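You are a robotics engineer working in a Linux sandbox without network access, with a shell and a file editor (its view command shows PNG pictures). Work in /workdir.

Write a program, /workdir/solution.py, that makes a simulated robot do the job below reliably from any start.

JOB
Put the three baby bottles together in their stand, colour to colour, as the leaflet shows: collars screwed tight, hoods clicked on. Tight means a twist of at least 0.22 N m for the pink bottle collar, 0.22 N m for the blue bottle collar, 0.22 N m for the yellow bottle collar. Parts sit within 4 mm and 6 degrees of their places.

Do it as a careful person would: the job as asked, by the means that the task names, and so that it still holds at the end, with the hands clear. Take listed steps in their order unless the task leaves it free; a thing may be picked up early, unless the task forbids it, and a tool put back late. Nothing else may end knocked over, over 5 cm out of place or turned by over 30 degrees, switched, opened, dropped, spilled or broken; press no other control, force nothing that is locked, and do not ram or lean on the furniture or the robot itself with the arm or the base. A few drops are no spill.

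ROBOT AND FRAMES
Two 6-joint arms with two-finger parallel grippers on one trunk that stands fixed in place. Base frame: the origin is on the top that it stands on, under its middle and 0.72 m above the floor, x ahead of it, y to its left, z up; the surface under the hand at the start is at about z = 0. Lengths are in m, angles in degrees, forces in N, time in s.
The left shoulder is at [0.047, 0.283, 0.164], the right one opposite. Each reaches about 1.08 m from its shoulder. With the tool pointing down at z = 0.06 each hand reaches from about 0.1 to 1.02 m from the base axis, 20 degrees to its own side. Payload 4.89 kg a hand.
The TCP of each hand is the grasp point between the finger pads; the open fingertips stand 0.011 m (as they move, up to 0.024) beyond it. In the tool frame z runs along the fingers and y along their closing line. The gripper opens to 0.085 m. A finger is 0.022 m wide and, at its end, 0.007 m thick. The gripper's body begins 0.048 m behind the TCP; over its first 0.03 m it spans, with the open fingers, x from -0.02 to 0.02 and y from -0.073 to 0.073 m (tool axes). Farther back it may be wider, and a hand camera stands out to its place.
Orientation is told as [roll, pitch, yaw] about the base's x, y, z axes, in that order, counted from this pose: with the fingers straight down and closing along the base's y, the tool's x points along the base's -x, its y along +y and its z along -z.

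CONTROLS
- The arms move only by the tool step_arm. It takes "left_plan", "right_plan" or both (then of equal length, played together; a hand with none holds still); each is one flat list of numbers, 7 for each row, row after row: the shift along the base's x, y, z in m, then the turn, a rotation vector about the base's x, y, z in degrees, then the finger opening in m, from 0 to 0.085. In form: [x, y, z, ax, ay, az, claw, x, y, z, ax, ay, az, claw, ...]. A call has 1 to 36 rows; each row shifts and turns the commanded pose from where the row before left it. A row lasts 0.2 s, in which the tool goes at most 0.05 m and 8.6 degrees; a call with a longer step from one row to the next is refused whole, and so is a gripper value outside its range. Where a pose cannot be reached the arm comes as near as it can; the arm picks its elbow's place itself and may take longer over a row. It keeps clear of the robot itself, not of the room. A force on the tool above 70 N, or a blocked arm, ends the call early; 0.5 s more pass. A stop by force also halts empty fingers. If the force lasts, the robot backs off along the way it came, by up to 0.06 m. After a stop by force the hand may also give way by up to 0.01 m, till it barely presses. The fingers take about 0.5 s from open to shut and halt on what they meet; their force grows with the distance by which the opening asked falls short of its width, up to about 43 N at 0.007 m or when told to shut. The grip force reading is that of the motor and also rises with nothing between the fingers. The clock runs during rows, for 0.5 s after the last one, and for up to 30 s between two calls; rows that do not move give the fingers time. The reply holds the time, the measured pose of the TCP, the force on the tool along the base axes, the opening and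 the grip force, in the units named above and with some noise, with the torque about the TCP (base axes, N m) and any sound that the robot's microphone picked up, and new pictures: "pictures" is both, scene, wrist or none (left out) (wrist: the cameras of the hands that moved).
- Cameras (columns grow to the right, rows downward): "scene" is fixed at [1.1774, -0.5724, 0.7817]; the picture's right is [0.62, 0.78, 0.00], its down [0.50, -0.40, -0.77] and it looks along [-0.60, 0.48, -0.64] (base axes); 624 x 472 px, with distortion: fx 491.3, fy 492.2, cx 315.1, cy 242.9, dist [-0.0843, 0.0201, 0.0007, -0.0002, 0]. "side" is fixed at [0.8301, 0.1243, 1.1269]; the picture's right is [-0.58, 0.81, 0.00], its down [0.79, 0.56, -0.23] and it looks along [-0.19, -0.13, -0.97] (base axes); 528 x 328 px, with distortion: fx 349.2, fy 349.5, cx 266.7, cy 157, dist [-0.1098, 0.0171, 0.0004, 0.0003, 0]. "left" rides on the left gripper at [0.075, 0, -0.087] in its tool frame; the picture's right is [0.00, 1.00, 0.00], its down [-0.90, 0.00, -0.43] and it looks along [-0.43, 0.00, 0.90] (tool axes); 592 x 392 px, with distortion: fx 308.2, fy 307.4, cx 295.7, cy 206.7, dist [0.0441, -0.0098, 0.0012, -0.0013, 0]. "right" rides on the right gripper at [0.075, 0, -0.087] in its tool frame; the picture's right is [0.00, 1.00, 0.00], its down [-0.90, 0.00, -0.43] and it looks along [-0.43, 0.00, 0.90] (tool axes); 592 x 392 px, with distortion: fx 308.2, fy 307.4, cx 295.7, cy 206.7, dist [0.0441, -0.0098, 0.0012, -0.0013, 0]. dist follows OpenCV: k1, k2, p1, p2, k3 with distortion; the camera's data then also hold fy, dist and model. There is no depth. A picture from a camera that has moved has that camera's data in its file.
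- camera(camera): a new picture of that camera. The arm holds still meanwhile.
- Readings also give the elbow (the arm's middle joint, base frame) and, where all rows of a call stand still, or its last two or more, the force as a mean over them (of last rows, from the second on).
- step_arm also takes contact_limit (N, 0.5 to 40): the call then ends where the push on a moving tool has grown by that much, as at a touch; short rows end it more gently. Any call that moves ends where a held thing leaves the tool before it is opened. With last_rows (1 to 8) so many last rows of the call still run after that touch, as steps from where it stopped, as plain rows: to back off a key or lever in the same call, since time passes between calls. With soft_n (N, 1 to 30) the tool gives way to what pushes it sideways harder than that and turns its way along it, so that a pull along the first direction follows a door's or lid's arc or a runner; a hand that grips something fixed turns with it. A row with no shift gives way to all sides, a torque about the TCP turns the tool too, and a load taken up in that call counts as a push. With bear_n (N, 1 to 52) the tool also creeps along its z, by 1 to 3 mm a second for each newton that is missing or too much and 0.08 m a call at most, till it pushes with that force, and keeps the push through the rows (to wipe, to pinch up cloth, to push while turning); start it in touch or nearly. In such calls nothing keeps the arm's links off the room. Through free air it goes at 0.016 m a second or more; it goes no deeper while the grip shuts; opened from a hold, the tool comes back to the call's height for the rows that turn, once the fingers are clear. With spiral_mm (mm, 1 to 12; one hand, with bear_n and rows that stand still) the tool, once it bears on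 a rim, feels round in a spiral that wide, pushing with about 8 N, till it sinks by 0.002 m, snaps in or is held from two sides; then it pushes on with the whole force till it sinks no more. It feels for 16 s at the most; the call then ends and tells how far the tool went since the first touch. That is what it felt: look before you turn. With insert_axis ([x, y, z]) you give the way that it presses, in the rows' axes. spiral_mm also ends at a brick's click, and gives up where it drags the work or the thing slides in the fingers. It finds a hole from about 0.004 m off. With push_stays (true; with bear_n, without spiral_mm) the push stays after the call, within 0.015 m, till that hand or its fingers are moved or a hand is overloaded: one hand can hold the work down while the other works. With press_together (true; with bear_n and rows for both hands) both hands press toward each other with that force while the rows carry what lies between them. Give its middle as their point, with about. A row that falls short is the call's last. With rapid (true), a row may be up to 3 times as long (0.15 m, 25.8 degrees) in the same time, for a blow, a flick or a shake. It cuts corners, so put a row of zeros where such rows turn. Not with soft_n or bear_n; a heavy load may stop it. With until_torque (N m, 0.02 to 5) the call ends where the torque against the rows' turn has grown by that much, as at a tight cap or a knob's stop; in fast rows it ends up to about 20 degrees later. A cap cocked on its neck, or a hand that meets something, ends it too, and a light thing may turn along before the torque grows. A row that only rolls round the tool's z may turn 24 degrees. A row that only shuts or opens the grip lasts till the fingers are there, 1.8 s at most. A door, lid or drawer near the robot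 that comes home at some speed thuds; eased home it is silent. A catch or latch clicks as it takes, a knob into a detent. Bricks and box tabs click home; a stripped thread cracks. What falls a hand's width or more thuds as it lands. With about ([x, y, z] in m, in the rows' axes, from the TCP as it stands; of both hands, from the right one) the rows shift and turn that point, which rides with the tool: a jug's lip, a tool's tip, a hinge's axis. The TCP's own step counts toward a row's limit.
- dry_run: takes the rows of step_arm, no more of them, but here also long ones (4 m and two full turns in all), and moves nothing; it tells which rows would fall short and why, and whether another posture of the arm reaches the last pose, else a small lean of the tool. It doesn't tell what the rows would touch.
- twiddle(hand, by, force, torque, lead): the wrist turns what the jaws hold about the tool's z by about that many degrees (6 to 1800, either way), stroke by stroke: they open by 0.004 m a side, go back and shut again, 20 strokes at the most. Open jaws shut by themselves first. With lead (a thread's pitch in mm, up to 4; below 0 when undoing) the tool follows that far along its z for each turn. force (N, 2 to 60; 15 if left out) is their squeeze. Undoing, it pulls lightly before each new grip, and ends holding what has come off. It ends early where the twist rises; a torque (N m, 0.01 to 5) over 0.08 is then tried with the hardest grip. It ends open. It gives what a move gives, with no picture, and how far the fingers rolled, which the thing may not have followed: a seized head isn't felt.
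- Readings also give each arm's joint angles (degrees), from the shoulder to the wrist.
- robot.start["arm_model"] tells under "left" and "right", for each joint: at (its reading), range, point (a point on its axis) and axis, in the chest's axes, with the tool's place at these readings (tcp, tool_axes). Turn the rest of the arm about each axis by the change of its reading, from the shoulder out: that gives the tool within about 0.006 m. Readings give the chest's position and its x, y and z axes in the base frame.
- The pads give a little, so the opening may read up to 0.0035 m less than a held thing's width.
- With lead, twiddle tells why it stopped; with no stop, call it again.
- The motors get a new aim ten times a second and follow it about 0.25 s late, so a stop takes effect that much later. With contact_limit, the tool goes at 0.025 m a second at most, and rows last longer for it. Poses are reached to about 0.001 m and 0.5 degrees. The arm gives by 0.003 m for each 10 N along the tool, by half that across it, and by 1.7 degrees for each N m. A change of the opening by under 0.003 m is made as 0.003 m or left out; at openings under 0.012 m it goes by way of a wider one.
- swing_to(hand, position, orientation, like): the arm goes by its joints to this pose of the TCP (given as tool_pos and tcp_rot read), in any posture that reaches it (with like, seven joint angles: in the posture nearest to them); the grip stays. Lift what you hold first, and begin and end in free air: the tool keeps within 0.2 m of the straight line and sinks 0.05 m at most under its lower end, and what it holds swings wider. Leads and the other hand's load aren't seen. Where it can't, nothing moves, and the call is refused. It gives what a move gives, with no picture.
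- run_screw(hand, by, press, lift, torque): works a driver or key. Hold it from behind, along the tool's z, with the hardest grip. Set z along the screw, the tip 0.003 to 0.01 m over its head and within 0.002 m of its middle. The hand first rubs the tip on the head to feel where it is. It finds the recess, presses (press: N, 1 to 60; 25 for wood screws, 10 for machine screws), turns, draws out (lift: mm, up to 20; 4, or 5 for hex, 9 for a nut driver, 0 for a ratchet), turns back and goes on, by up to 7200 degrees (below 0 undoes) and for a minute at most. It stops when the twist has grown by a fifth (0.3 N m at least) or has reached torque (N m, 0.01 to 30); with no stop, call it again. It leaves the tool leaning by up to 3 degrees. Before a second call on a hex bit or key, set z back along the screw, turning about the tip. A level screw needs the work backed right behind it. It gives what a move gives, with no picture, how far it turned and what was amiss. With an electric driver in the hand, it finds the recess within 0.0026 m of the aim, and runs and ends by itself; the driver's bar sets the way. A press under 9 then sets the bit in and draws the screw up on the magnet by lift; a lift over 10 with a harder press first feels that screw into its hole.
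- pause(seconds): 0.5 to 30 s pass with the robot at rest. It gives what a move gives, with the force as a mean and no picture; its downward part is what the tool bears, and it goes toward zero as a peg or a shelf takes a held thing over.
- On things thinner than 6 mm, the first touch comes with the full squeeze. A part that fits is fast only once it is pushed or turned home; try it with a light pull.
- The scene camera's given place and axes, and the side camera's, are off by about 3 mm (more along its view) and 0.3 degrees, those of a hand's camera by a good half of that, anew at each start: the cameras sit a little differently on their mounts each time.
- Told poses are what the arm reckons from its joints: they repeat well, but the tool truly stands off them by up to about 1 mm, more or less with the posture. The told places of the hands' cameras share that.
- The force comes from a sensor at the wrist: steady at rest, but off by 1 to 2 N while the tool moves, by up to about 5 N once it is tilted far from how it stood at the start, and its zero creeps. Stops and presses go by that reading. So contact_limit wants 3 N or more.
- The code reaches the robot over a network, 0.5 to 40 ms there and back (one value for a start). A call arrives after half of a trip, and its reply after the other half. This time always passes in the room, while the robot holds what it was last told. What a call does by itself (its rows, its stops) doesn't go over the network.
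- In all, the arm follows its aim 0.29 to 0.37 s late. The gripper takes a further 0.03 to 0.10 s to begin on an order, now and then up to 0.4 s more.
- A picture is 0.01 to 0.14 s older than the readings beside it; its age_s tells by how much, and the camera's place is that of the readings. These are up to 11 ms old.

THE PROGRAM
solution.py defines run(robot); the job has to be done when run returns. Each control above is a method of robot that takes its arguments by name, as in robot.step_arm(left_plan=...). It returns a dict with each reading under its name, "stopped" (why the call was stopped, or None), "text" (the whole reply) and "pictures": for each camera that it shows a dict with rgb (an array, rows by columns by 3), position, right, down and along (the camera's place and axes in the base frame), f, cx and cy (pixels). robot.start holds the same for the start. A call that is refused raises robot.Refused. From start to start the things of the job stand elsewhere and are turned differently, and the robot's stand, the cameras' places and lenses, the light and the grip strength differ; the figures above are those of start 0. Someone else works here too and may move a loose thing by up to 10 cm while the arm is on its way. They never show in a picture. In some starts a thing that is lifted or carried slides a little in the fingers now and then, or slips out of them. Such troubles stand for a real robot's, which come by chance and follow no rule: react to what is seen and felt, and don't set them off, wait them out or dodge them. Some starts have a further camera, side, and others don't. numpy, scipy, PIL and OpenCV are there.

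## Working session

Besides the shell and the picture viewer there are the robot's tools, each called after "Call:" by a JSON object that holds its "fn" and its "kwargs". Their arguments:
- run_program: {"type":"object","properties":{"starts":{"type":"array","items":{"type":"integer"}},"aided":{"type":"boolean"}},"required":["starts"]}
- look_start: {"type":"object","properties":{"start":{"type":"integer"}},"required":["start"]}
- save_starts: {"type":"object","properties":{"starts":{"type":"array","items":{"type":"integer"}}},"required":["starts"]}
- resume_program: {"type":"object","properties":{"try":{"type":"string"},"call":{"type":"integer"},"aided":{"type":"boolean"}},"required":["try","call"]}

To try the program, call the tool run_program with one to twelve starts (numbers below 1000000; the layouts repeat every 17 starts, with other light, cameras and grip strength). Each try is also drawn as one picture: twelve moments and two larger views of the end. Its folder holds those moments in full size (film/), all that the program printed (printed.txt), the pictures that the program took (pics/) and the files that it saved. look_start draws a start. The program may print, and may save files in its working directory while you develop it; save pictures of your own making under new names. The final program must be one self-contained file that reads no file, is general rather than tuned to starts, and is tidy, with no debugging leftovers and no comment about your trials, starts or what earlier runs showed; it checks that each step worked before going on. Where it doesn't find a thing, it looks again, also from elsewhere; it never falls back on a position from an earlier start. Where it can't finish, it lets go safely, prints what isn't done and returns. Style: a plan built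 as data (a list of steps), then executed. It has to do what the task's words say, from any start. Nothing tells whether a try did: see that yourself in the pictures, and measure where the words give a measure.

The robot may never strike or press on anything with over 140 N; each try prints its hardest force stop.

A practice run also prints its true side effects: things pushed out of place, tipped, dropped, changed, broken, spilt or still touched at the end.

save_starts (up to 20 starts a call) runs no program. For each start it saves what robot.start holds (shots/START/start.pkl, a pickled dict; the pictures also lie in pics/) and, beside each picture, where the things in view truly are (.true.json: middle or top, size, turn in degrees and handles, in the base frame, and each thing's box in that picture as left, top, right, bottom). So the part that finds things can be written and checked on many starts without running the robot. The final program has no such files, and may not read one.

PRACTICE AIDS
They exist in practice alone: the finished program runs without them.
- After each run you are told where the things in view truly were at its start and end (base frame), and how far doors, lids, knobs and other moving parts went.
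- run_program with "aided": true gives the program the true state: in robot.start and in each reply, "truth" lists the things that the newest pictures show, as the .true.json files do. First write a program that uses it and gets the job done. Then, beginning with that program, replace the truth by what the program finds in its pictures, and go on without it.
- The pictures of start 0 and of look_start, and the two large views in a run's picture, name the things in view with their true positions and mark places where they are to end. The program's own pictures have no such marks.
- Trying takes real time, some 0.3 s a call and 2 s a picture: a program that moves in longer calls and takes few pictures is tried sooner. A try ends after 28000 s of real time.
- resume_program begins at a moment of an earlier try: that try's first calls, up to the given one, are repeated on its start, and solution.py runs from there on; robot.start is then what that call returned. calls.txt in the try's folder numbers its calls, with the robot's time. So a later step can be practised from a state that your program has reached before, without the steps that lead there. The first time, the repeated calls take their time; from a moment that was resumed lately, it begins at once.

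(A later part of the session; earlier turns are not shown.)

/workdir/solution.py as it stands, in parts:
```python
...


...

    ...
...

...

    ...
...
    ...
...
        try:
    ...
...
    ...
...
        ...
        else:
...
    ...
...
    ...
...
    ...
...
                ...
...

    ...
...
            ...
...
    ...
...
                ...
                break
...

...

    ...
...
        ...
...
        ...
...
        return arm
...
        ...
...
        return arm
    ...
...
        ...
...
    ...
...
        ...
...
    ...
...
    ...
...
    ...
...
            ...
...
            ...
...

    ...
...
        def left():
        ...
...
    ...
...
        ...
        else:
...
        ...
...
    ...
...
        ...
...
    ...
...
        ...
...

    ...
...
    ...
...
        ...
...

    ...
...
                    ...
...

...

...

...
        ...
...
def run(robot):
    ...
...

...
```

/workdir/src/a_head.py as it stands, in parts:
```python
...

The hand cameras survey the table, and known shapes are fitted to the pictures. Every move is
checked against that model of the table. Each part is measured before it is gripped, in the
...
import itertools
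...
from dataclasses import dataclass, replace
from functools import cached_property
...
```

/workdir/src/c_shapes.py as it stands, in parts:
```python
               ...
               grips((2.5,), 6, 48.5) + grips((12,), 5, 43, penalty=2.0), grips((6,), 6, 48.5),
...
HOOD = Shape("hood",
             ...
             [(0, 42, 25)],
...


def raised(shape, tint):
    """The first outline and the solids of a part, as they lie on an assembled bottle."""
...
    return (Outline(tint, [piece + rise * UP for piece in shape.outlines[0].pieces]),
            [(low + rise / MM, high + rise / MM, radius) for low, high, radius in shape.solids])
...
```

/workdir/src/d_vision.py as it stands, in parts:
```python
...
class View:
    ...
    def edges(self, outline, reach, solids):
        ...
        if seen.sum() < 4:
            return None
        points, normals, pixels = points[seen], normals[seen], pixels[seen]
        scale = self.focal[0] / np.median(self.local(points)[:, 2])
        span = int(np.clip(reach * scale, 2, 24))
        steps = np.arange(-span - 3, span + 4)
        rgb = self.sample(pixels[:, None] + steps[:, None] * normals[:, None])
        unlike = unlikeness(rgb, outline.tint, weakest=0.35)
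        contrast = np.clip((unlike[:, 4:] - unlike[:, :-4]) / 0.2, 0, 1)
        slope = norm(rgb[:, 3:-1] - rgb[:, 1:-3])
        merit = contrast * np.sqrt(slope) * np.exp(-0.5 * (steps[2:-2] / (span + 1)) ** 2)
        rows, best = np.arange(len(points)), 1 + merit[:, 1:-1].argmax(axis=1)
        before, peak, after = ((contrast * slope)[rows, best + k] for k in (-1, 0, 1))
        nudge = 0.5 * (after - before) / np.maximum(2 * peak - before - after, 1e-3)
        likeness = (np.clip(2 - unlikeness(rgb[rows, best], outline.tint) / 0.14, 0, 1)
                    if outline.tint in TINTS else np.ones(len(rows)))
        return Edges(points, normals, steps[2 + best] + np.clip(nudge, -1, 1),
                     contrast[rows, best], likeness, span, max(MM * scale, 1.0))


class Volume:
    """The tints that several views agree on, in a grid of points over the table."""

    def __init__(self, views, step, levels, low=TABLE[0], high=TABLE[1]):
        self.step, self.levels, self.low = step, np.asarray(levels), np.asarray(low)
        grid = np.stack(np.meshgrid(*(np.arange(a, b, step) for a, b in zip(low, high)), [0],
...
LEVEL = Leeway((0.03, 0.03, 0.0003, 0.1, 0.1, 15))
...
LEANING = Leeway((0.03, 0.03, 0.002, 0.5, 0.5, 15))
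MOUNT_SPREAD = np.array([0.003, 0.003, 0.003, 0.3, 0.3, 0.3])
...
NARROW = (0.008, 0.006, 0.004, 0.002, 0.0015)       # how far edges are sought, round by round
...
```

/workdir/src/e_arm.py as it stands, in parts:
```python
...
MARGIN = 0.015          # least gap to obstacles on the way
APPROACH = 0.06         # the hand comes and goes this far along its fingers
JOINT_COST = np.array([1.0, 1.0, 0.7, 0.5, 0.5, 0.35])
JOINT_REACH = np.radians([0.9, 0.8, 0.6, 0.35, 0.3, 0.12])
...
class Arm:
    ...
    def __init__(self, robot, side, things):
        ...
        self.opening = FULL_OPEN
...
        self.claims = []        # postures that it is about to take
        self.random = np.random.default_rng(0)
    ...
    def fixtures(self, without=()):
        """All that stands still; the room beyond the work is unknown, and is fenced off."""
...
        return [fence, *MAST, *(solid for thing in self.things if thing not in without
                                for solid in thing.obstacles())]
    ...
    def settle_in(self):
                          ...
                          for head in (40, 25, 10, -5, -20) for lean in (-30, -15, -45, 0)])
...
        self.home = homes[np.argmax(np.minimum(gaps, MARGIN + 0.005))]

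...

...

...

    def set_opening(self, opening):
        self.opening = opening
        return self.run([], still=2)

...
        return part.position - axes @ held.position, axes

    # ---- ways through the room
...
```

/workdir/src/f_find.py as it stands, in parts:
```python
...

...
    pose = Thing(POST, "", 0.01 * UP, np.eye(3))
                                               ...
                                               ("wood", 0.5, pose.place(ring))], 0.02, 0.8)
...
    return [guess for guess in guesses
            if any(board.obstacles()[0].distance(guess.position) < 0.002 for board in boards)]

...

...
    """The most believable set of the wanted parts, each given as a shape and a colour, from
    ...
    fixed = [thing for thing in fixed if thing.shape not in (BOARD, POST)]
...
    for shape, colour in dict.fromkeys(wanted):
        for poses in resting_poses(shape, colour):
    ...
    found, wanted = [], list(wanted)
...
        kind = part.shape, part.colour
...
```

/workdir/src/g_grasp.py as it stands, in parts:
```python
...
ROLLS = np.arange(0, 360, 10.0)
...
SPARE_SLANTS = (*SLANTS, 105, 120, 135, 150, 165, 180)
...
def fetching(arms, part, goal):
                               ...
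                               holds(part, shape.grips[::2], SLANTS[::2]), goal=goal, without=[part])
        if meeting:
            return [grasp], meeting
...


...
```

```bash
cd /workdir && python3 - <<'EOF'
from ed import sub
sub('e_arm.py','''        places = np.reshape([thing.position[:2] for thing in self.things], (-1, 2))
        fence = Fence(np.vstack([places - 0.17, [-0.26, -0.64]]).min(axis=0),
                      np.vstack([places + 0.17, [0.98, 0.64]]).max(axis=0))
''','''        places = np.reshape([thing.centre[:2] for thing in self.things], (-1, 2))
        fence = Fence(np.vstack([places - 0.14, [-0.26, -0.64]]).min(axis=0),
                      np.vstack([places + 0.14, [0.98, 0.64]]).max(axis=0))
''')
sub('e_arm.py','''        gaps = self.gaps(homes, self.spheres(), self.fixtures())
''','''        aside = [solid for thing in self.things if thing.shape is LEAFLET for way in (-1, 1)
                 for solid in thing.moved(way * 0.04 * thing.axes[:, 0]).obstacles()]
        gaps = self.gaps(homes, self.spheres(), self.fixtures() + aside)
''')
sub('e_arm.py','''        self.held = None        # in the tool's frame
''','''        self.held = self.grip = None        # the part, in the tool's frame, and the grip on it
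''')
sub('e_arm.py','''    def set_opening(self, opening):
        self.opening = opening
        return self.run([], still=2)
''','''    def go(self, position, axes, **options):
        """A move that nothing should stop."""
        if stopped := self.move(position, axes, **options)["stopped"]:
            raise Trouble(f"the {self.side} hand was stopped: {stopped}")

    def back_off(self):
        self.shift(-APPROACH * self.axes[:, 2], pace=0.015)

    def set_opening(self, opening):
        self.opening = opening
        return self.run([], still=2)

    def pose_for(self, held, part):
        """The tool's pose, nearest to the present one, in which it has the part like this."""
        axes = shortest_turn(self.axes @ held.axis, part.axis) @ self.axes
        return part.position - axes @ held.position, axes
''')
sub('e_arm.py','''JOINT_COST =''','''APPROACH = 0.06         # the hand comes and goes this far along its fingers
JOINT_COST =''')
sub('g_grasp.py','''APPROACH = 0.06         # the hand comes and goes this far along its fingers
''','')
sub('g_grasp.py','SLANTS = (0, 15, 30, 45, 60, 70, 80, 90)','SLANTS = (0, 15, 30, 45, 60, 70, 78, 84, 90)')
sub('g_grasp.py','''        if meeting:
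            return [grasp], meeting
    return [], None
''','''        if meeting:
            return [grasp], meeting
    return None
''')
sub('g_grasp.py','''    raise Trouble("the hands cannot meet at the bottle")
''','''    return None


def pushing(arms, leaflet, shift):
    """An arm, and postures from which its shut fingers can push the leaflet's edge along."""
    way, shut = unit(shift), hand_spheres(0.0)
    side = -np.sign(way @ leaflet.axes[:, 0])
    edge = leaflet.place(np.array([[side * 0.21, up, 0] for up in (0.05, 0.08, 0.11, 0.14)]))
    frames = np.array([turn(lean * heading(towards)) @ tool_axes(yaw) for yaw in range(0, 360, 15)
                       for lean, towards in [(0, 0), *((20, a) for a in range(0, 360, 90))]])
    axes = np.tile(frames, (len(edge), 1, 1))
    starts = np.repeat(edge, len(frames), axis=0) - 0.012 * axes[..., 2] - 0.036 * way
    for arm in sorted(arms, key=lambda arm: norm(arm.chain.base - edge[0])):
        others = arm.fixtures([leaflet]) + arm.other.body(arm.other.home)
        costs = (pose_costs(arm, starts, axes, [(shut, 0), (shut, 0.05 * UP)],
                            others + leaflet.obstacles())
                 + pose_costs(arm, starts, axes, [(shut, shift), (shut, shift + 0.05 * UP)],
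                              others + leaflet.moved(shift).obstacles())
                 + pose_costs(arm, starts, axes, [(shut, shift + 0.024 * way)], others))
        best = [k for k in np.argsort(costs + starts[:, 2])[:4] if costs[k] < 2.5]
        if best:
            return arm, arm.chain.solve(starts[best], axes[best])
    return None
''')
sub('d_vision.py','VIEW_SPREAD = 0.0005','VIEW_SPREAD = 0.0007')
sub('d_vision.py','''LEANING =''','''UPRIGHT = Leeway((0.03, 0.03, 0.004, 0.1, 0.1, 0.1))
LEANING =''')
sub('c_shapes.py','seat=0.0925, hover=0.148)','seat=0.0975, hover=0.148)')
sub('c_shapes.py','seat=0.104, hover=0.148)','seat=0.105, hover=0.148)')
sub('c_shapes.py','''    rise = shape.seat - BOTTLE.seat
''','''    rise = shape.seat - BOTTLE.seat - THREAD * (shape is COLLAR)
''')
sub('c_shapes.py','''def raised(shape, tint):''','''THREAD = 0.005          # how far a collar sinks as it is screwed on


def raised(shape, tint):''')
sub('c_shapes.py','''             grips((12,), 8, 48.5), grips((10,), 8, 49), seat=0.105, hover=0.148)


THREAD''','''             grips((12,), 8, 48.5), grips((10,), 8, 49), seat=0.105, hover=0.148)
ON_HOOD = Grip(HOOD.height, 0.0, 0.02, 0.02, 0.02, 0.0)     # the fingertips on top of a hood
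THREAD''')
sub('f_find.py','''def find_parts(volume, views, wanted, fixed, candidates):''','''def find_parts(volume, views, wanted, fixed, earlier):''')
sub('f_find.py','''    candidates = list(candidates)
''','''    candidates = list(earlier)
''')
sub('f_find.py','''    for part in sorted(candidates, key=merit, reverse=True):''','''    for part in sorted(candidates, key=lambda part: -merit(part) - 0.04 * (part in earlier)):''')
EOF
cat > src/h_table.py <<'EOF'

# ---------------------------------------------------------------------------- knowing the table

SURVEY_SPOTS = [(0.62, 0.15), (0.62, 0.42), (0.4, 0.48), (0.38, 0.2), (0.16, 0.15)]
LEAFLET_PLACES = (0.0, 0.02, -0.02, 0.035, -0.035)      # how far aside it may be slid


def kind(shape, colour):
    """Vents and teats suit any bottle."""
    return shape, "" if shape in (VENT, TEAT) else colour


class Table:
    """The two arms, and all that is known of the things on the table."""

    def __init__(self, robot):
        self.robot, self.things = robot, []
        self.arms = Arm(robot, "left", self.things), Arm(robot, "right", self.things)
        self.arms[0].other, self.arms[1].other = self.arms[::-1]
        self.stand = self.leaflet = self.leaflet_was = None
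        self.stacks = {colour: [] for colour in COLOURS}    # the parts in place, bottom first
        self.spare = [kind(shape, colour) for shape in (BOTTLE, VENT, TEAT, COLLAR, HOOD)
                      for colour in COLOURS]                # those that are not
        self.earlier_views = {}

    def loose(self):
        placed = sum(self.stacks.values(), [])
        return [thing for thing in self.things if thing.shape.grips and thing not in placed]

    def around(self, place, without=(), within=0.14):
        """The things that may hide something at this place."""
        return [thing for thing in self.things if thing not in without and thing.shape is not BOARD
                and norm((thing.centre - place)[:2]) < within + 0.1 * (thing.shape is STAND)]

    def seat(self, shape, colour):
        """A part as it should stand on the stack of this colour."""
        stack = self.stacks[colour]
        place = (stack[-1].position if stack and stack[0].shape is not shape
                 else self.stand.place(MM * np.array([*SOCKETS[colour], 0])))
        return Thing(*kind(shape, colour), np.append(place[:2], shape.seat), np.eye(3))

    def add_to_stack(self, part, colour):
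        self.spare.remove((part.shape, part.colour))
        self.stacks[colour].append(part)

    def unstack(self, colour, level):
        """Count the parts from this level up as loose again."""
        self.spare += [(part.shape, part.colour) for part in self.stacks[colour][level:]]
        del self.stacks[colour][level:]

    def clear_way(self, arm):
        """Get the other arm out of this one's way."""
        try:
            arm.other.park()
        except Trouble:
            arm.park()
            arm.other.park()

    def looks(self, place, distance, tilts, arm=None, without=(), unlike=()):
        """Views of a place from different sides, by this arm or else the one that sees it best."""
        def ease(arm):
            costs = arm.lookouts(place, distance, tilts[0], without=without)[1]
            return np.mean(costs[:20]) if len(costs) else np.inf

        arm, views = arm if arm and np.isfinite(ease(arm)) else min(self.arms, key=ease), []
        self.clear_way(arm)
        arm.opening = FULL_OPEN
        for tilt in tilts:
            views.append(arm.look(place, distance, tilt, unlike=[*unlike, *views], without=without))
        return views

    # ---- the first look round

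    def get_bearings(self):
        """Find the leaflet and the stand from high up, then calibrate the cameras on the stand."""
        first, mounts = self.arms[0], {arm.side: arm.mount for arm in self.arms}
        views = [first.view(picture, mounts.get(name, np.zeros(6)))
                 for name, picture in self.robot.start["pictures"].items()]
        for dip, spin in ((25, 0), (0, 90), (0, -90), (10, 160)):
            for arm in self.arms:
                head, lean = arm.posture[0], min(arm.posture[1], 0)
                arm.follow([arm.posture, np.array([head, lean, 65 - lean, dip, 90, spin])])
            views += [arm.picture() for arm in self.arms]
            views.append(first.view(self.robot.camera(camera="scene")["pictures"]["scene"],
                                    np.zeros(6)))
            self.leaflet, self.stand = find_leaflet(views), find_stand(views)
            if all(thing and thing.support > BELIEVABLE for thing in (self.leaflet, self.stand)):
                break
        else:
            raise Trouble("the stand or the leaflet is nowhere to be seen")
        self.stand.position[2] = 0.0
        self.things += [self.leaflet, self.stand]
        for arm in self.arms:
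            arm.settle_in()
        views = [view for view in views if any(view.mount is arm.mount for arm in self.arms)]
        for arm in self.arms:
            own = self.looks(self.stand.centre, 0.28, (35, 10, 45, 25), arm, [self.stand])
            self.stand.become(refit(self.stand, own, LEVEL, reaches=WIDE, calibrate=True))
            views += own
        self.survey(views)
        self.leaflet_was = replace(self.leaflet)

    def survey(self, views=()):
        """Look over the whole table, each time from other sides than before."""
        views = list(views)
        for arm in self.arms[::-1]:
            for x, y in SURVEY_SPOTS:
                spot = (x, y * np.sign(arm.chain.base[1]), 0.02)
                if self.leaflet.obstacles()[0].distance(np.array(spot)) > 0.09:
                    before = self.earlier_views.setdefault(spot, [])
                    with suppress(Trouble):
                        before += self.looks(np.array(spot), 0.36, (25 if before else 10,), arm,
                                             self.loose(), before[-2:])
                        views.append(before[-1])
        for view in views:
            view.follow_mount()
            view.screens = []
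        self.leaflet.become(refit(self.leaflet, views, LEANING, reaches=WIDE))
        for view in views:
            view.screens = self.leaflet.obstacles()[:1]
        volume = Volume(views, 0.004, PART_LEVELS)
        if not any(thing.shape is BOARD for thing in self.things):
            self.things += find_boards(volume, views)
        self.review(volume, views, self.loose())
        for arm in self.arms:
            arm.settle_in()

    def review(self, volume, views, parts):
        """Bring the loose parts up to date. Those given should show in the views; if one does
        not, it stays as a faint obstacle till it turns up elsewhere."""
        loose = self.loose()
        earlier = [part for part in loose if part not in parts]
        for part in parts:
            earlier += [refit(part, nearest_views(part, views), reaches=WIDE,
                              among=self.around(part.centre, [part])),
                        replace(part, support=BELIEVABLE + 0.03)]
        fixed = [thing for thing in self.things if thing not in loose]
        found = find_parts(volume, views, self.spare, fixed, earlier)
        boards = [thing for thing in fixed if thing.shape is BOARD]
        for post in find_posts(volume, found, boards):
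            if all(norm(post.position - thing.position) > 0.03
                   for thing in fixed if thing.shape is POST):
                fixed.append(post)
        self.things[:] = fixed + found

    # ---- closer looks

    def inspect(self, part, arm):
        """Look at a loose part closely, following it if it has moved; returns it and the views."""
        for _ in range(3):
            spot = part.centre
            views = self.looks(spot, 0.24, (28, 28), arm, [part])
            self.review(Volume(views, 0.004, PART_LEVELS, spot[:2] - 0.17, spot[:2] + 0.17), views,
                        [other for other in self.loose() if norm(other.centre - spot) < 0.13])
            alike = [other for other in self.loose() if norm(other.centre - spot) < 0.17
                     and (other.shape, other.colour) == (part.shape, part.colour)]
            part = min(alike, key=lambda other: norm(other.centre - spot), default=None)
            if part is None:
                break
            if part.support <= BELIEVABLE + 0.04:
                self.things.remove(part)
                break
            if norm(part.centre - spot) < 0.03:
                return part, views
        raise Trouble("the part is not where it was")

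    def is_seated(self, part, colour):
        off = part.position - self.seat(part.shape, colour).position
        return (part.support > BELIEVABLE and part.tilt < 5.5 and norm(off[:2]) < 0.0035
                and abs(off[2]) < 0.003)

    def move_stand(self, fitted):
        for part in sum(self.stacks.values(), []):
            part.become(part.seen_from(self.stand.position, self.stand.axes)
                        .carried(fitted.position, fitted.axes))
        self.stand.become(fitted)

    def check_stack(self, colour, coming):
        """After a mishap: find the stand again, and see which parts are in place on it. The part
        that was coming may have fallen into place as well."""
        stack = self.stacks[colour]
        spot = self.seat(coming, colour).centre
        views = self.looks(spot, 0.28, (25, 55, 55), without=[self.stand, *stack])
        stand = refit(self.stand, views, LEVEL, reaches=WIDE, among=self.around(spot, [self.stand]))
        if stand.support < BELIEVABLE:
            stand = find_stand(views)
            if stand is None or stand.support < BELIEVABLE:
                raise Trouble("the stand is not where it was")
        self.move_stand(stand.moved(-stand.position[2] * UP))
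        parts = list(stack)
        if kind(coming, colour) in self.spare and all(part.shape is not coming for part in parts):
            parts.append(self.seat(coming, colour))
        self.things[:] = [thing for thing in self.things if thing not in parts]
        fits = fit(parts, [FREE] * len(parts), views, WIDE, self.around(spot))
        level = max((k + 1 for k, part in enumerate(fits) if part.support > BELIEVABLE), default=0)
        self.unstack(colour, 0)
        for part, fitted in zip(parts[:level], fits):
            if part is not parts[level - 1]:
                self.add_to_stack(part, colour)
                self.things.append(part)
            else:
                self.things.append(fitted)
                if self.is_seated(fitted, colour):
                    self.add_to_stack(fitted, colour)

    # ---- making room

    def with_room(self, plan):
        """What the plan gives; if it gives nothing, after the leaflet has been slid aside."""
        if found := plan():
            return found
        now, along = replace(self.leaflet), self.leaflet_was.axes[:, 0]
        aside = (now.centre - self.leaflet_was.centre) @ along
        for arm in self.arms:
            self.clear_way(arm)
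        for place in sorted(LEAFLET_PLACES, key=lambda place: abs(place - aside))[1:]:
            shift = (place - aside) * along
            self.put_leaflet(now.moved(shift))
            helps = plan()
            self.put_leaflet(now)
            if helps and (push := pushing(self.arms, self.leaflet, shift)):
                self.slide_leaflet(*push, shift)
                if found := plan():
                    return found
                break
        raise Trouble("there is no room for the hands")

    def put_leaflet(self, pose):
        self.leaflet.become(pose)
        for arm in self.arms:
            arm.settle_in()

    def slide_leaflet(self, arm, postures, shift):
        arm.set_opening(0.0)
        arm.travel(*postures)
        hand = arm.body()[-1]
        gap = clearance(hand.centres, hand.radii, self.leaflet.obstacles()[:1], floor=-1.0)
        arm.shift(shift + (gap + 0.002) * unit(shift), pace=0.004, contact_limit=15)
        arm.shift(-0.02 * unit(shift), pace=0.01)
        self.put_leaflet(self.leaflet.moved(shift))
        arm.park()
        views = self.looks(self.leaflet.centre, 0.42, (35, 35), without=[self.leaflet])
        for view in views:
            view.screens = []
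        self.put_leaflet(refit(self.leaflet, views, LEANING, reaches=(0.025, 0.02, *WIDE[:5])))
EOF
cat > src/i_job.py <<'EOF'

# ---------------------------------------------------------------------------- the job

RUN_DOWN = 720.0        # turn that takes a collar well past the end of its thread
TIGHT = 0.36            # twist aimed at, N m
TIGHT_ENOUGH = 0.28     # twist accepted where the pads slip on the collar
PRESSES = (15, 25, 34, 43, 52)      # forces tried on a hood till it clicks, N


class Job(Table):
    """The actions of the plan. Each checks its own result, and raises Trouble if it is not so."""

    # ---- taking hold and letting go

    def approach(self, grasps, part, views=()):
        """Bring the open fingers round a part, checking on the way that it is still there."""
        arm, grip, held = grasps[0].arm, grasps[0].grip, grasps[0].held
        arm.opening = grip.opening
        places, frames, _ = arm.chain.frames(np.array([grasp.posture for grasp in grasps
                                                       if grasp.held is held and grasp.arm is arm]))
        arm.travel(*arm.chain.solve(places - APPROACH * frames[..., 2], frames))
        view, among = arm.picture(), self.around(part.centre, [part])
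        if refit(part, [view], among=among).support < BELIEVABLE:
            raise Trouble(f"the {part} has been moved")
        seen = refit(part, [*views, view], Leeway((0.002, 0.002, 0.001, 2, 2, 2)), among=among)
        if part.tilt < 5 and arm.other.held is None:
            seen = refit(seen.moved(0, shortest_turn(seen.axis, UP)), [*views, view], UPRIGHT,
                         among=among)
        part.become(seen)
        position, axes = arm.pose_for(held, part)
        arm.go(position - 0.7 * APPROACH * axes[:, 2], axes, pace=0.012)
        arm.move(position, axes, pace=0.004, contact_limit=6)
        if norm(arm.position - position) > 0.003:
            raise Trouble(f"the fingers met something on their way to the {part}")
        return arm

    def grasp(self, grasps, part, views=()):
        arm, grip = self.approach(grasps, part, views), grasps[0].grip
        arm.set_opening(grip.squeeze)
        arm.grip = grip
        if not grip.width - 0.0055 < arm.width < grip.width + 0.003:
            raise Trouble(f"the fingers did not shut on the {part} as they should")
        return arm

    def carry_off(self, arm, part, held):
        arm.held = held
        self.things.remove(part)
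        arm.go(arm.position + LIFT * UP, arm.axes, pace=0.012)

    def release(self, arm):
        arm.set_opening(arm.grip.opening)
        arm.held = arm.grip = None
        arm.back_off()

    def meet(self, arm, meeting):
        """Offer what the arm holds to the other hand, which grips it as well."""
        arm.travel(meeting.posture)
        views, part = self.both_views(arm, arm.load().centre), arm.load()
        part = refit(part, views, self.in_hand_leeway(arm), reaches=WIDE)
        if part.support < BELIEVABLE:
            raise Trouble(f"the {part} is not in the hand")
        arm.held = part.seen_from(arm.position, arm.axes)
        return self.grasp(meeting.grasps, part, views)

    def fetch(self, shape, colour):
        """Pick up a part for this bottle; returns the arm that has it."""
        def plan(parts):
            return next(((part, *way) for part in parts
                         if (way := fetching(self.arms, part, goal))), None)

        def known():
            return sorted((part for part in self.loose() if (part.shape, part.colour) == wanted),
                          key=lambda part: (part.tilt > 45, -part.centre[2]))

        goal, wanted = self.seat(shape, colour), kind(shape, colour)
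        if not known():
            self.survey()
        if not known():
            raise Trouble(f"no {goal} is to be seen")
        part, grasps, _ = self.with_room(lambda: plan(known()))
        part, views = self.inspect(part, grasps[0].arm)
        _, grasps, meeting = self.with_room(lambda: plan([part]))
        self.clear_way(grasps[0].arm)
        arm = self.grasp(grasps, part, views)
        self.carry_off(arm, part, grasps[0].held)
        if meeting:
            arm = self.meet(arm, meeting)
            arm.held = meeting.grasps[0].held
            self.release(arm.other)
        return arm

    # ---- putting a part in its place

    @staticmethod
    def in_hand_leeway(arm):
        return Leeway((0.005, 0.0004, 0.005, 1, 10, 1), arm.axes)

    def both_views(self, arm, spot, without=()):
        """The view of the arm's own camera, and one from the side by the other arm's."""
        views = [arm.picture()]
        arm.other.opening = FULL_OPEN
        with suppress(Trouble):
            views.append(arm.other.look(spot, 0.24, 60, unlike=views, without=without))
        return views

    def hover(self, arm, goal, rise):
        """Carry the part to this height over its goal."""
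        self.clear_way(arm)
        postures, costs = placing_costs(arm, arm.held, arm.grip, goal)
        costs += np.nan_to_num(norm((postures - arm.posture) * JOINT_COST)) / 300
        places, frames, _ = arm.chain.frames(postures[[k for k in np.argsort(costs)[:5]
                                                       if np.isfinite(costs[k])]])
        arm.travel(*arm.chain.solve(places + rise * UP, frames))

    def align(self, arm, colour):
        """Set the part upright over what it is to stand on, going by pictures that show both."""
        shape, stack = arm.held.shape, self.stacks[colour]
        base, rise = stack[-1] if stack else self.stand, shape.hover - shape.seat
        goal = self.seat(shape, colour)
        position, axes = arm.pose_for(arm.held, goal)
        arm.claims = [arm.chain.solve(position - back * axes[:, 2], axes) for back in (0, APPROACH)]
        views = self.both_views(arm, goal.position + 0.7 * rise * UP, [self.stand, *stack])
        arm.claims = []
        cameras = [arm, arm.other][:len(views)]
        for _ in range(5):
            load, seen = fit([arm.load(), base],
                             [self.in_hand_leeway(arm), UPRIGHT if stack else LEVEL], views, WIDE,
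                             self.around(goal.position, [base]))
            if min(load.support, seen.support) < BELIEVABLE:
                raise Trouble(f"the {min(load, seen, key=lambda thing: thing.support)} is not there")
            arm.held = load.seen_from(arm.position, arm.axes)
            base.become(seen.moved((base.position - seen.position)[2] * UP))
            goal = self.seat(shape, colour)
            above = goal.moved(rise * UP)
            arm.go(*arm.pose_for(arm.held, above), pace=0.008, spin_pace=3.0)
            if norm(load.position - above.position) < 0.0025 and load.tilt < 3:
                return goal, cameras
            views = [camera.picture() for camera in cameras]
        raise Trouble(f"the {goal} does not come to rest over its place")

    @staticmethod
    def lower(arm, goal):
        """Let the part down gently, easing it in if it catches; tells whether it is down."""
        def left():
            return (arm.load().position - goal.position)[2]

        arm.shift(-(left() + 0.001) * UP, pace=0.0025, contact_limit=4)
        for search in ({}, {"spiral_mm": 3}):
            if left() > 0.002:
                arm.run([], still=8, bear_n=7, insert_axis=[0, 0, -1], **search)
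        return left() < 0.002

    def put(self, shape, colour):
        stack = self.stacks[colour]
        if any(part.shape is shape for part in stack):
            return
        arm = next((arm for arm in self.arms if arm.held), None) or self.fetch(shape, colour)
        self.hover(arm, self.seat(shape, colour), shape.hover - shape.seat + 0.02)
        for _ in range(3):
            goal, cameras = self.align(arm, colour)
            if self.lower(arm, goal):
                break
            arm.go(arm.position + (shape.hover - arm.load().position[2]) * UP, arm.axes, pace=0.01)
        else:
            raise Trouble(f"the {goal} does not go into its place")
        self.release(arm)
        part = refit(goal, [camera.picture() for camera in cameras],
                     among=self.around(goal.position))
        if not self.is_seated(part, colour):
            raise Trouble(f"the {part} does not sit right")
        self.things.append(part)
        self.add_to_stack(part, colour)
        part.axes, part.position = np.eye(3), np.append(part.centre[:2], shape.seat)
        self.clear_way(arm)

    # ---- collars and hoods

    def from_above(self, part, grip, stack):
        options = [(0.0, grip, in_hand(part, grip, 0))]
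        grasps = self.with_room(lambda: best_grasps(self.arms, part, options, without=stack))
        self.clear_way(grasps[0].arm)
        return grasps

    def screw(self, shape, colour):
        """Run the collar down its thread with one hand, till the bottle turns along."""
        stack, grip = self.stacks[colour], shape.grips[0]
        collar = stack[-1]
        arm = self.approach(self.from_above(collar, grip, stack), collar)
        spins = np.arange(-165.0, 166.0, 5.0)
        postures = np.column_stack([np.tile(arm.posture[:5], (len(spins), 1)), spins])
        free, _ = ndimage.label(arm.gaps(postures, hand_spheres(grip.opening),
                                         arm.obstacles(stack)) > 0.004)
        first, last = spins[free == free[np.abs(spins - arm.posture[5]).argmin()]][[0, -1]]
        turned = 0.0
        while turned < RUN_DOWN:
            arm.set_opening(grip.opening)
            arm.shift(spin=(first - arm.posture[5]) * arm.axes[:, 2], spin_pace=22.0)
            arm.set_opening(grip.squeeze)
            arm.grip, stroke = grip, min(last - first, RUN_DOWN + 30 - turned)
            turned += stroke
            if arm.shift(spin=stroke * arm.axes[:, 2], spin_pace=12.0, bear_n=6,
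                         until_torque=0.15)["stopped"]:
                break
        self.release(arm)
        views = self.both_views(arm, collar.centre, stack)
        closed = replace(stack[0], shape=CLOSED, position=np.append(collar.position[:2], CLOSED.seat))
        seen = refit(collar.moved(-THREAD * UP), views, among=self.around(collar.centre, [collar]))
        if seen.support < BELIEVABLE or seen.tilt > 5 or seen.position[2] > shape.seat - THREAD / 2:
            raise Trouble(f"the {collar} has not gone down its thread")
        self.things[:] = [thing for thing in self.things if thing not in stack] + [closed]
        stack[:] = [closed]

    def tighten(self, shape, colour):
        """Twist the collar tight while the other hand holds the bottle: in the stand if that
        hand can get there, or else above it."""
        self.put(shape, colour)
        bottle = self.stacks[colour][0]
        grasp, meeting, lifted = self.with_room(lambda: tightening(self.arms, bottle))
        self.clear_way(grasp.arm)
        arm = self.grasp([grasp if lifted else grasp._replace(posture=meeting.posture)], bottle)
        if lifted:
            self.unstack(colour, 0)
            self.carry_off(arm, bottle, grasp.held)
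            holder = self.meet(arm, meeting)
        else:
            holder = self.grasp(meeting.grasps, bottle)
        twist = self.twist(arm)
        if lifted:
            arm.set_opening(grasp.grip.opening)
            arm.set_opening(grasp.grip.squeeze)
        else:
            self.release(arm)
        self.release(holder)
        if twist < TIGHT_ENOUGH:
            raise Trouble(f"the {colour} collar took only {twist:.2f} N m")
        print(f"{colour} collar: {twist:.2f} N m")

    @staticmethod
    def twist(arm):
        """Turn clockwise, stroke by stroke, till the twist is there; returns the twist."""
        axis, first, twist = arm.axes[:, 2], arm.posture[5], 0.0
        for _ in range(16):
            arm.set_opening(arm.grip.opening)
            arm.shift(spin=(first - arm.posture[5]) * axis, spin_pace=12.0, still=2)
            zero = arm.torque @ axis
            arm.set_opening(arm.grip.squeeze)
            arm.shift(spin=0.8 * SWEEP * axis, spin_pace=0.8, until_torque=0.25)
            while ((twist := zero - arm.torque @ axis) < TIGHT
                   and arm.posture[5] < first + SWEEP - 1):
                arm.shift(spin=axis if twist > 0.1 else 3 * axis)
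            if twist > TIGHT_ENOUGH:
                break
        return twist

    def press(self, shape, colour):
        """Press on the hood with the fingertips, harder and harder, till it clicks."""
        stack = self.stacks[colour]
        arm = self.approach(self.from_above(stack[-1], ON_HOOD, stack), stack[-1])
        clicked = any("snap" in arm.run([], still=6, bear_n=force)["text"] for force in PRESSES)
        arm.back_off()
        if not clicked:
            raise Trouble(f"the {stack[-1]} did not click")

    # ---- after a mishap

    def set_down(self, arm):
        """Put what the arm holds on a free spot of a board."""
        upright, lying, _ = resting_poses(arm.held.shape, arm.held.colour)
        spots = [board.place(np.array([x, y, 0.005])) for board in self.things
                 if board.shape is BOARD for x in (0, -0.07, 0.07) for y in (0, -0.06, 0.06)]
        others = [thing for thing in self.things if thing.shape is not BOARD]
        for pose, spot in itertools.product(upright * (arm.held.shape is not VENT) + lying[::5], spots):
            goal = pose.moved(spot)
            if max(overlap(goal, thing) for thing in others) < -0.02:
                with suppress(Trouble):
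                    self.hover(arm, goal, 0.04)
                    arm.shift(-0.045 * UP, pace=0.0025, contact_limit=4)
                    self.things.append(replace(arm.load(), support=BELIEVABLE + 0.1))
                    return self.release(arm)
        raise Trouble(f"there is no place to put the {arm.held} down")

    def let_go(self):
        """Empty both hands without dropping anything, and bring the arms to rest."""
        for arm in sorted(self.arms, key=lambda arm: arm.held is not None):
            arm.claims = []
            arm.run([], still=2)
            if arm.held and arm.width > arm.grip.squeeze + 0.001:
                self.set_down(arm)
            elif arm.grip:
                self.release(arm)
            elif clearance(arm.position[None], 0.0, arm.obstacles(), horizon=1.0) < 0.05:
                arm.back_off()
        for arm in self.arms:
            self.clear_way(arm)


# ---------------------------------------------------------------------------- the plan

Step = namedtuple("Step", "stage action shape colour")
STAGES = [[(Job.put, BOTTLE)],
          [(Job.put, VENT)],
          [(Job.put, TEAT)],
          [(Job.put, COLLAR), (Job.screw, COLLAR), (Job.tighten, CLOSED), (Job.put, CLOSED)],
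          [(Job.put, HOOD), (Job.press, HOOD)]]
PLAN = [Step(stage, action, shape, colour) for stage, actions in enumerate(STAGES)
        for colour in COLOURS for action, shape in actions]
TRIES = 6               # for each stage of each bottle


def describe(step):
    return f"{step.action.__name__} {step.shape.name} ({step.colour})"


def undone_by_mishap(job, step):
    """Steps that have to be done again, as their part is no longer in its place."""
    shapes = [part.shape for part in job.stacks[step.colour]]
    if CLOSED in shapes or (CLOSED, step.colour) in job.spare:
        shapes += [BOTTLE, VENT, TEAT, COLLAR]
    return step.shape not in shapes and step.action is not Job.tighten


def execute(job, done):
    """Do the steps in order. After a failure the other bottles of that stage come first."""
    failures = Counter()
    while True:
        given_up = {colour for (_, colour), count in failures.items() if count >= TRIES}
        steps = [step for step in PLAN if step not in done and step.colour not in given_up]
        if not steps:
            return
        step = min(steps, key=lambda step: (step.stage, failures[step.stage, step.colour]))
        try:
            step.action(job, step.shape, step.colour)
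            done.add(step)
        except (Trouble, job.robot.Refused) as trouble:
            print(f"{describe(step)}: {trouble}")
            failures[step.stage, step.colour] += 1
            with suppress(Trouble, job.robot.Refused):
                job.let_go()
                job.check_stack(step.colour, step.shape)
            done -= {step for step in done if undone_by_mishap(job, step)}


def run(robot):
    job, done = Job(robot), set()
    try:
        job.get_bearings()
        execute(job, done)
        job.let_go()
    except (Trouble, robot.Refused) as trouble:
        print(f"stopped: {trouble}")
    missing = [describe(step) for step in PLAN if step not in done]
    print("not done: " + ", ".join(missing) if missing else "all three bottles are assembled")
EOF
python3 - <<'EOF'
from ed import sub
sub('a_head.py','from collections import namedtuple\n','from collections import Counter, namedtuple\nfrom contextlib import suppress\n')
sub('f_find.py','''def find_posts(volume, views, boards):
    """Posts are told by their dark holes, in a ring of wood."""''','''def find_posts(volume, parts, boards):
    """Posts are told by their dark holes in a ring of wood, or by a vent that stands in them."""''')
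sub('f_find.py','''    return [guess for guess in guesses
            if any(board''','''    guesses += [pose.moved(part.position * [1, 1, 0]) for part in parts
                if part.shape is VENT and part.tilt < 10]
    return [guess for guess in guesses
            if any(board''')
EOF
cat > dev_trace.py <<'EOF'

import time as _time
_T=[]
def _say(*a): _T.append(' '.join(str(x) for x in a));open('trace.txt','a').write(_T[-1]+'\n')
def _wrap(cls,name,show=None):
    f=cls.__dict__[name];static=isinstance(f,staticmethod);f=f.__func__ if static else f
    def g(*a,**k):
        _say(f'[{len(_CALLS[0].calls)-1}] > {name}',*[x.side if isinstance(x,Arm) else x.name if isinstance(x,Shape) else x for x in a[0 if static else 1:] if isinstance(x,(str,Thing,Arm,Shape))])
        try: r=f(*a,**k)
        except Trouble as e: _say(f'[{len(_CALLS[0].calls)-1}] !! {name}',e);raise
        if show: _say('    =',show(r,*a))
        return r
    g.__name__=name;setattr(cls,name,staticmethod(g) if static else g);return g
def _th(t): return f'{t} {np.round(t.position*1e3,1).tolist()} t{t.tilt:.1f} s{t.support:.2f}'
_CALLS=[None]
for _n in ('survey',): _wrap(Table,_n,lambda r,s,*a:'; '.join(_th(t) for t in s.things))
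_wrap(Table,'inspect',lambda r,*a:_th(r[0]));_wrap(Table,'slide_leaflet',lambda r,s,*a:(a[-1].round(3),(s.leaflet.centre-s.leaflet_was.centre).round(3),s.leaflet.support))
_wrap(Table,'check_stack',lambda r,s,c,*a:[_th(t) for t in s.stacks[c]])
_wrap(Job,'grasp',lambda r,s,g,p,*a:(r.side,round(r.width,4),'slant',round(angle_between(g[0].held.axis,-UP)),'h',g[0].grip.height,'cost',round(g[0].cost,1),_th(p)))
for _n in ('meet','align','set_down','let_go'): _wrap(Job,_n)
_wrap(Job,'lower',lambda r,arm,goal:(r,round((arm.load().position-goal.position)[2]*1e3,1)));_wrap(Job,'twist',lambda r,*a:r)
_new={getattr(Job,_n):_wrap(Job,_n) for _n in ('put','screw','tighten','press')}
PLAN=[s._replace(action=_new[s.action]) for s in PLAN]
_fit=fit
def fit(guesses,*a,**k):
    r=_fit(guesses,*a,**k)
    import sys
    fr=sys._getframe(1);fr=fr.f_back if fr.f_code.co_name=='refit' else fr
    if fr.f_code.co_name in ('approach','align','put','screw','meet','check_stack','get_bearings'): _say('      fit',fr.f_code.co_name,len(a[1]),' | '.join(_th(t)+f' d{np.round((t.centre-g.centre)*1e3,1).tolist()}' for t,g in zip(r,guesses)))
    return r
_run0=run
def run(robot):
    _CALLS[0]=robot;t=_time.process_time();_run0(robot);_say('cpu',_time.process_time()-t)
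EOF
python3 build.py dev_trace.py dev_log.py && python3 -c "import solution"; python3 - <<'EOF'
from ed import sub
EOF
sed -i 's/g,m=fetching((L,R),p,goal);/g,m=fetching((L,R),p,goal) or ([],None);/' t17.py; cat > t21.py <<'EOF'
from t17 import *
for n in (0,1,4,6,7,8):
    things,L,R=scene(n);lf=things[0]
    print(n,[(s,(lambda p:p and (p[0].side,len(p[1])))(pushing((L,R),lf,s*MM*lf.axes[:,0]))) for s in (20,35,-20,-35)])
EOF
python3 t21.py
```

```text
0 [(20, ('right', 4)), (35, ('right', 4)), (-20, ('left', 4)), (-35, ('left', 4))]
1 [(20, ('right', 4)), (35, ('right', 4)), (-20, ('left', 4)), (-35, ('left', 4))]
4 [(20, ('right', 4)), (35, ('right', 4)), (-20, ('left', 4)), (-35, ('left', 4))]
6 [(20, ('right', 4)), (35, ('right', 4)), (-20, ('left', 4)), (-35, ('left', 4))]
7 [(20, ('right', 4)), (35, ('right', 4)), (-20, ('left', 4)), (-35, ('left', 4))]
8 [(20, ('right', 4)), (35, ('right', 4)), (-20, ('left', 4)), (-35, ('left', 4))]
```

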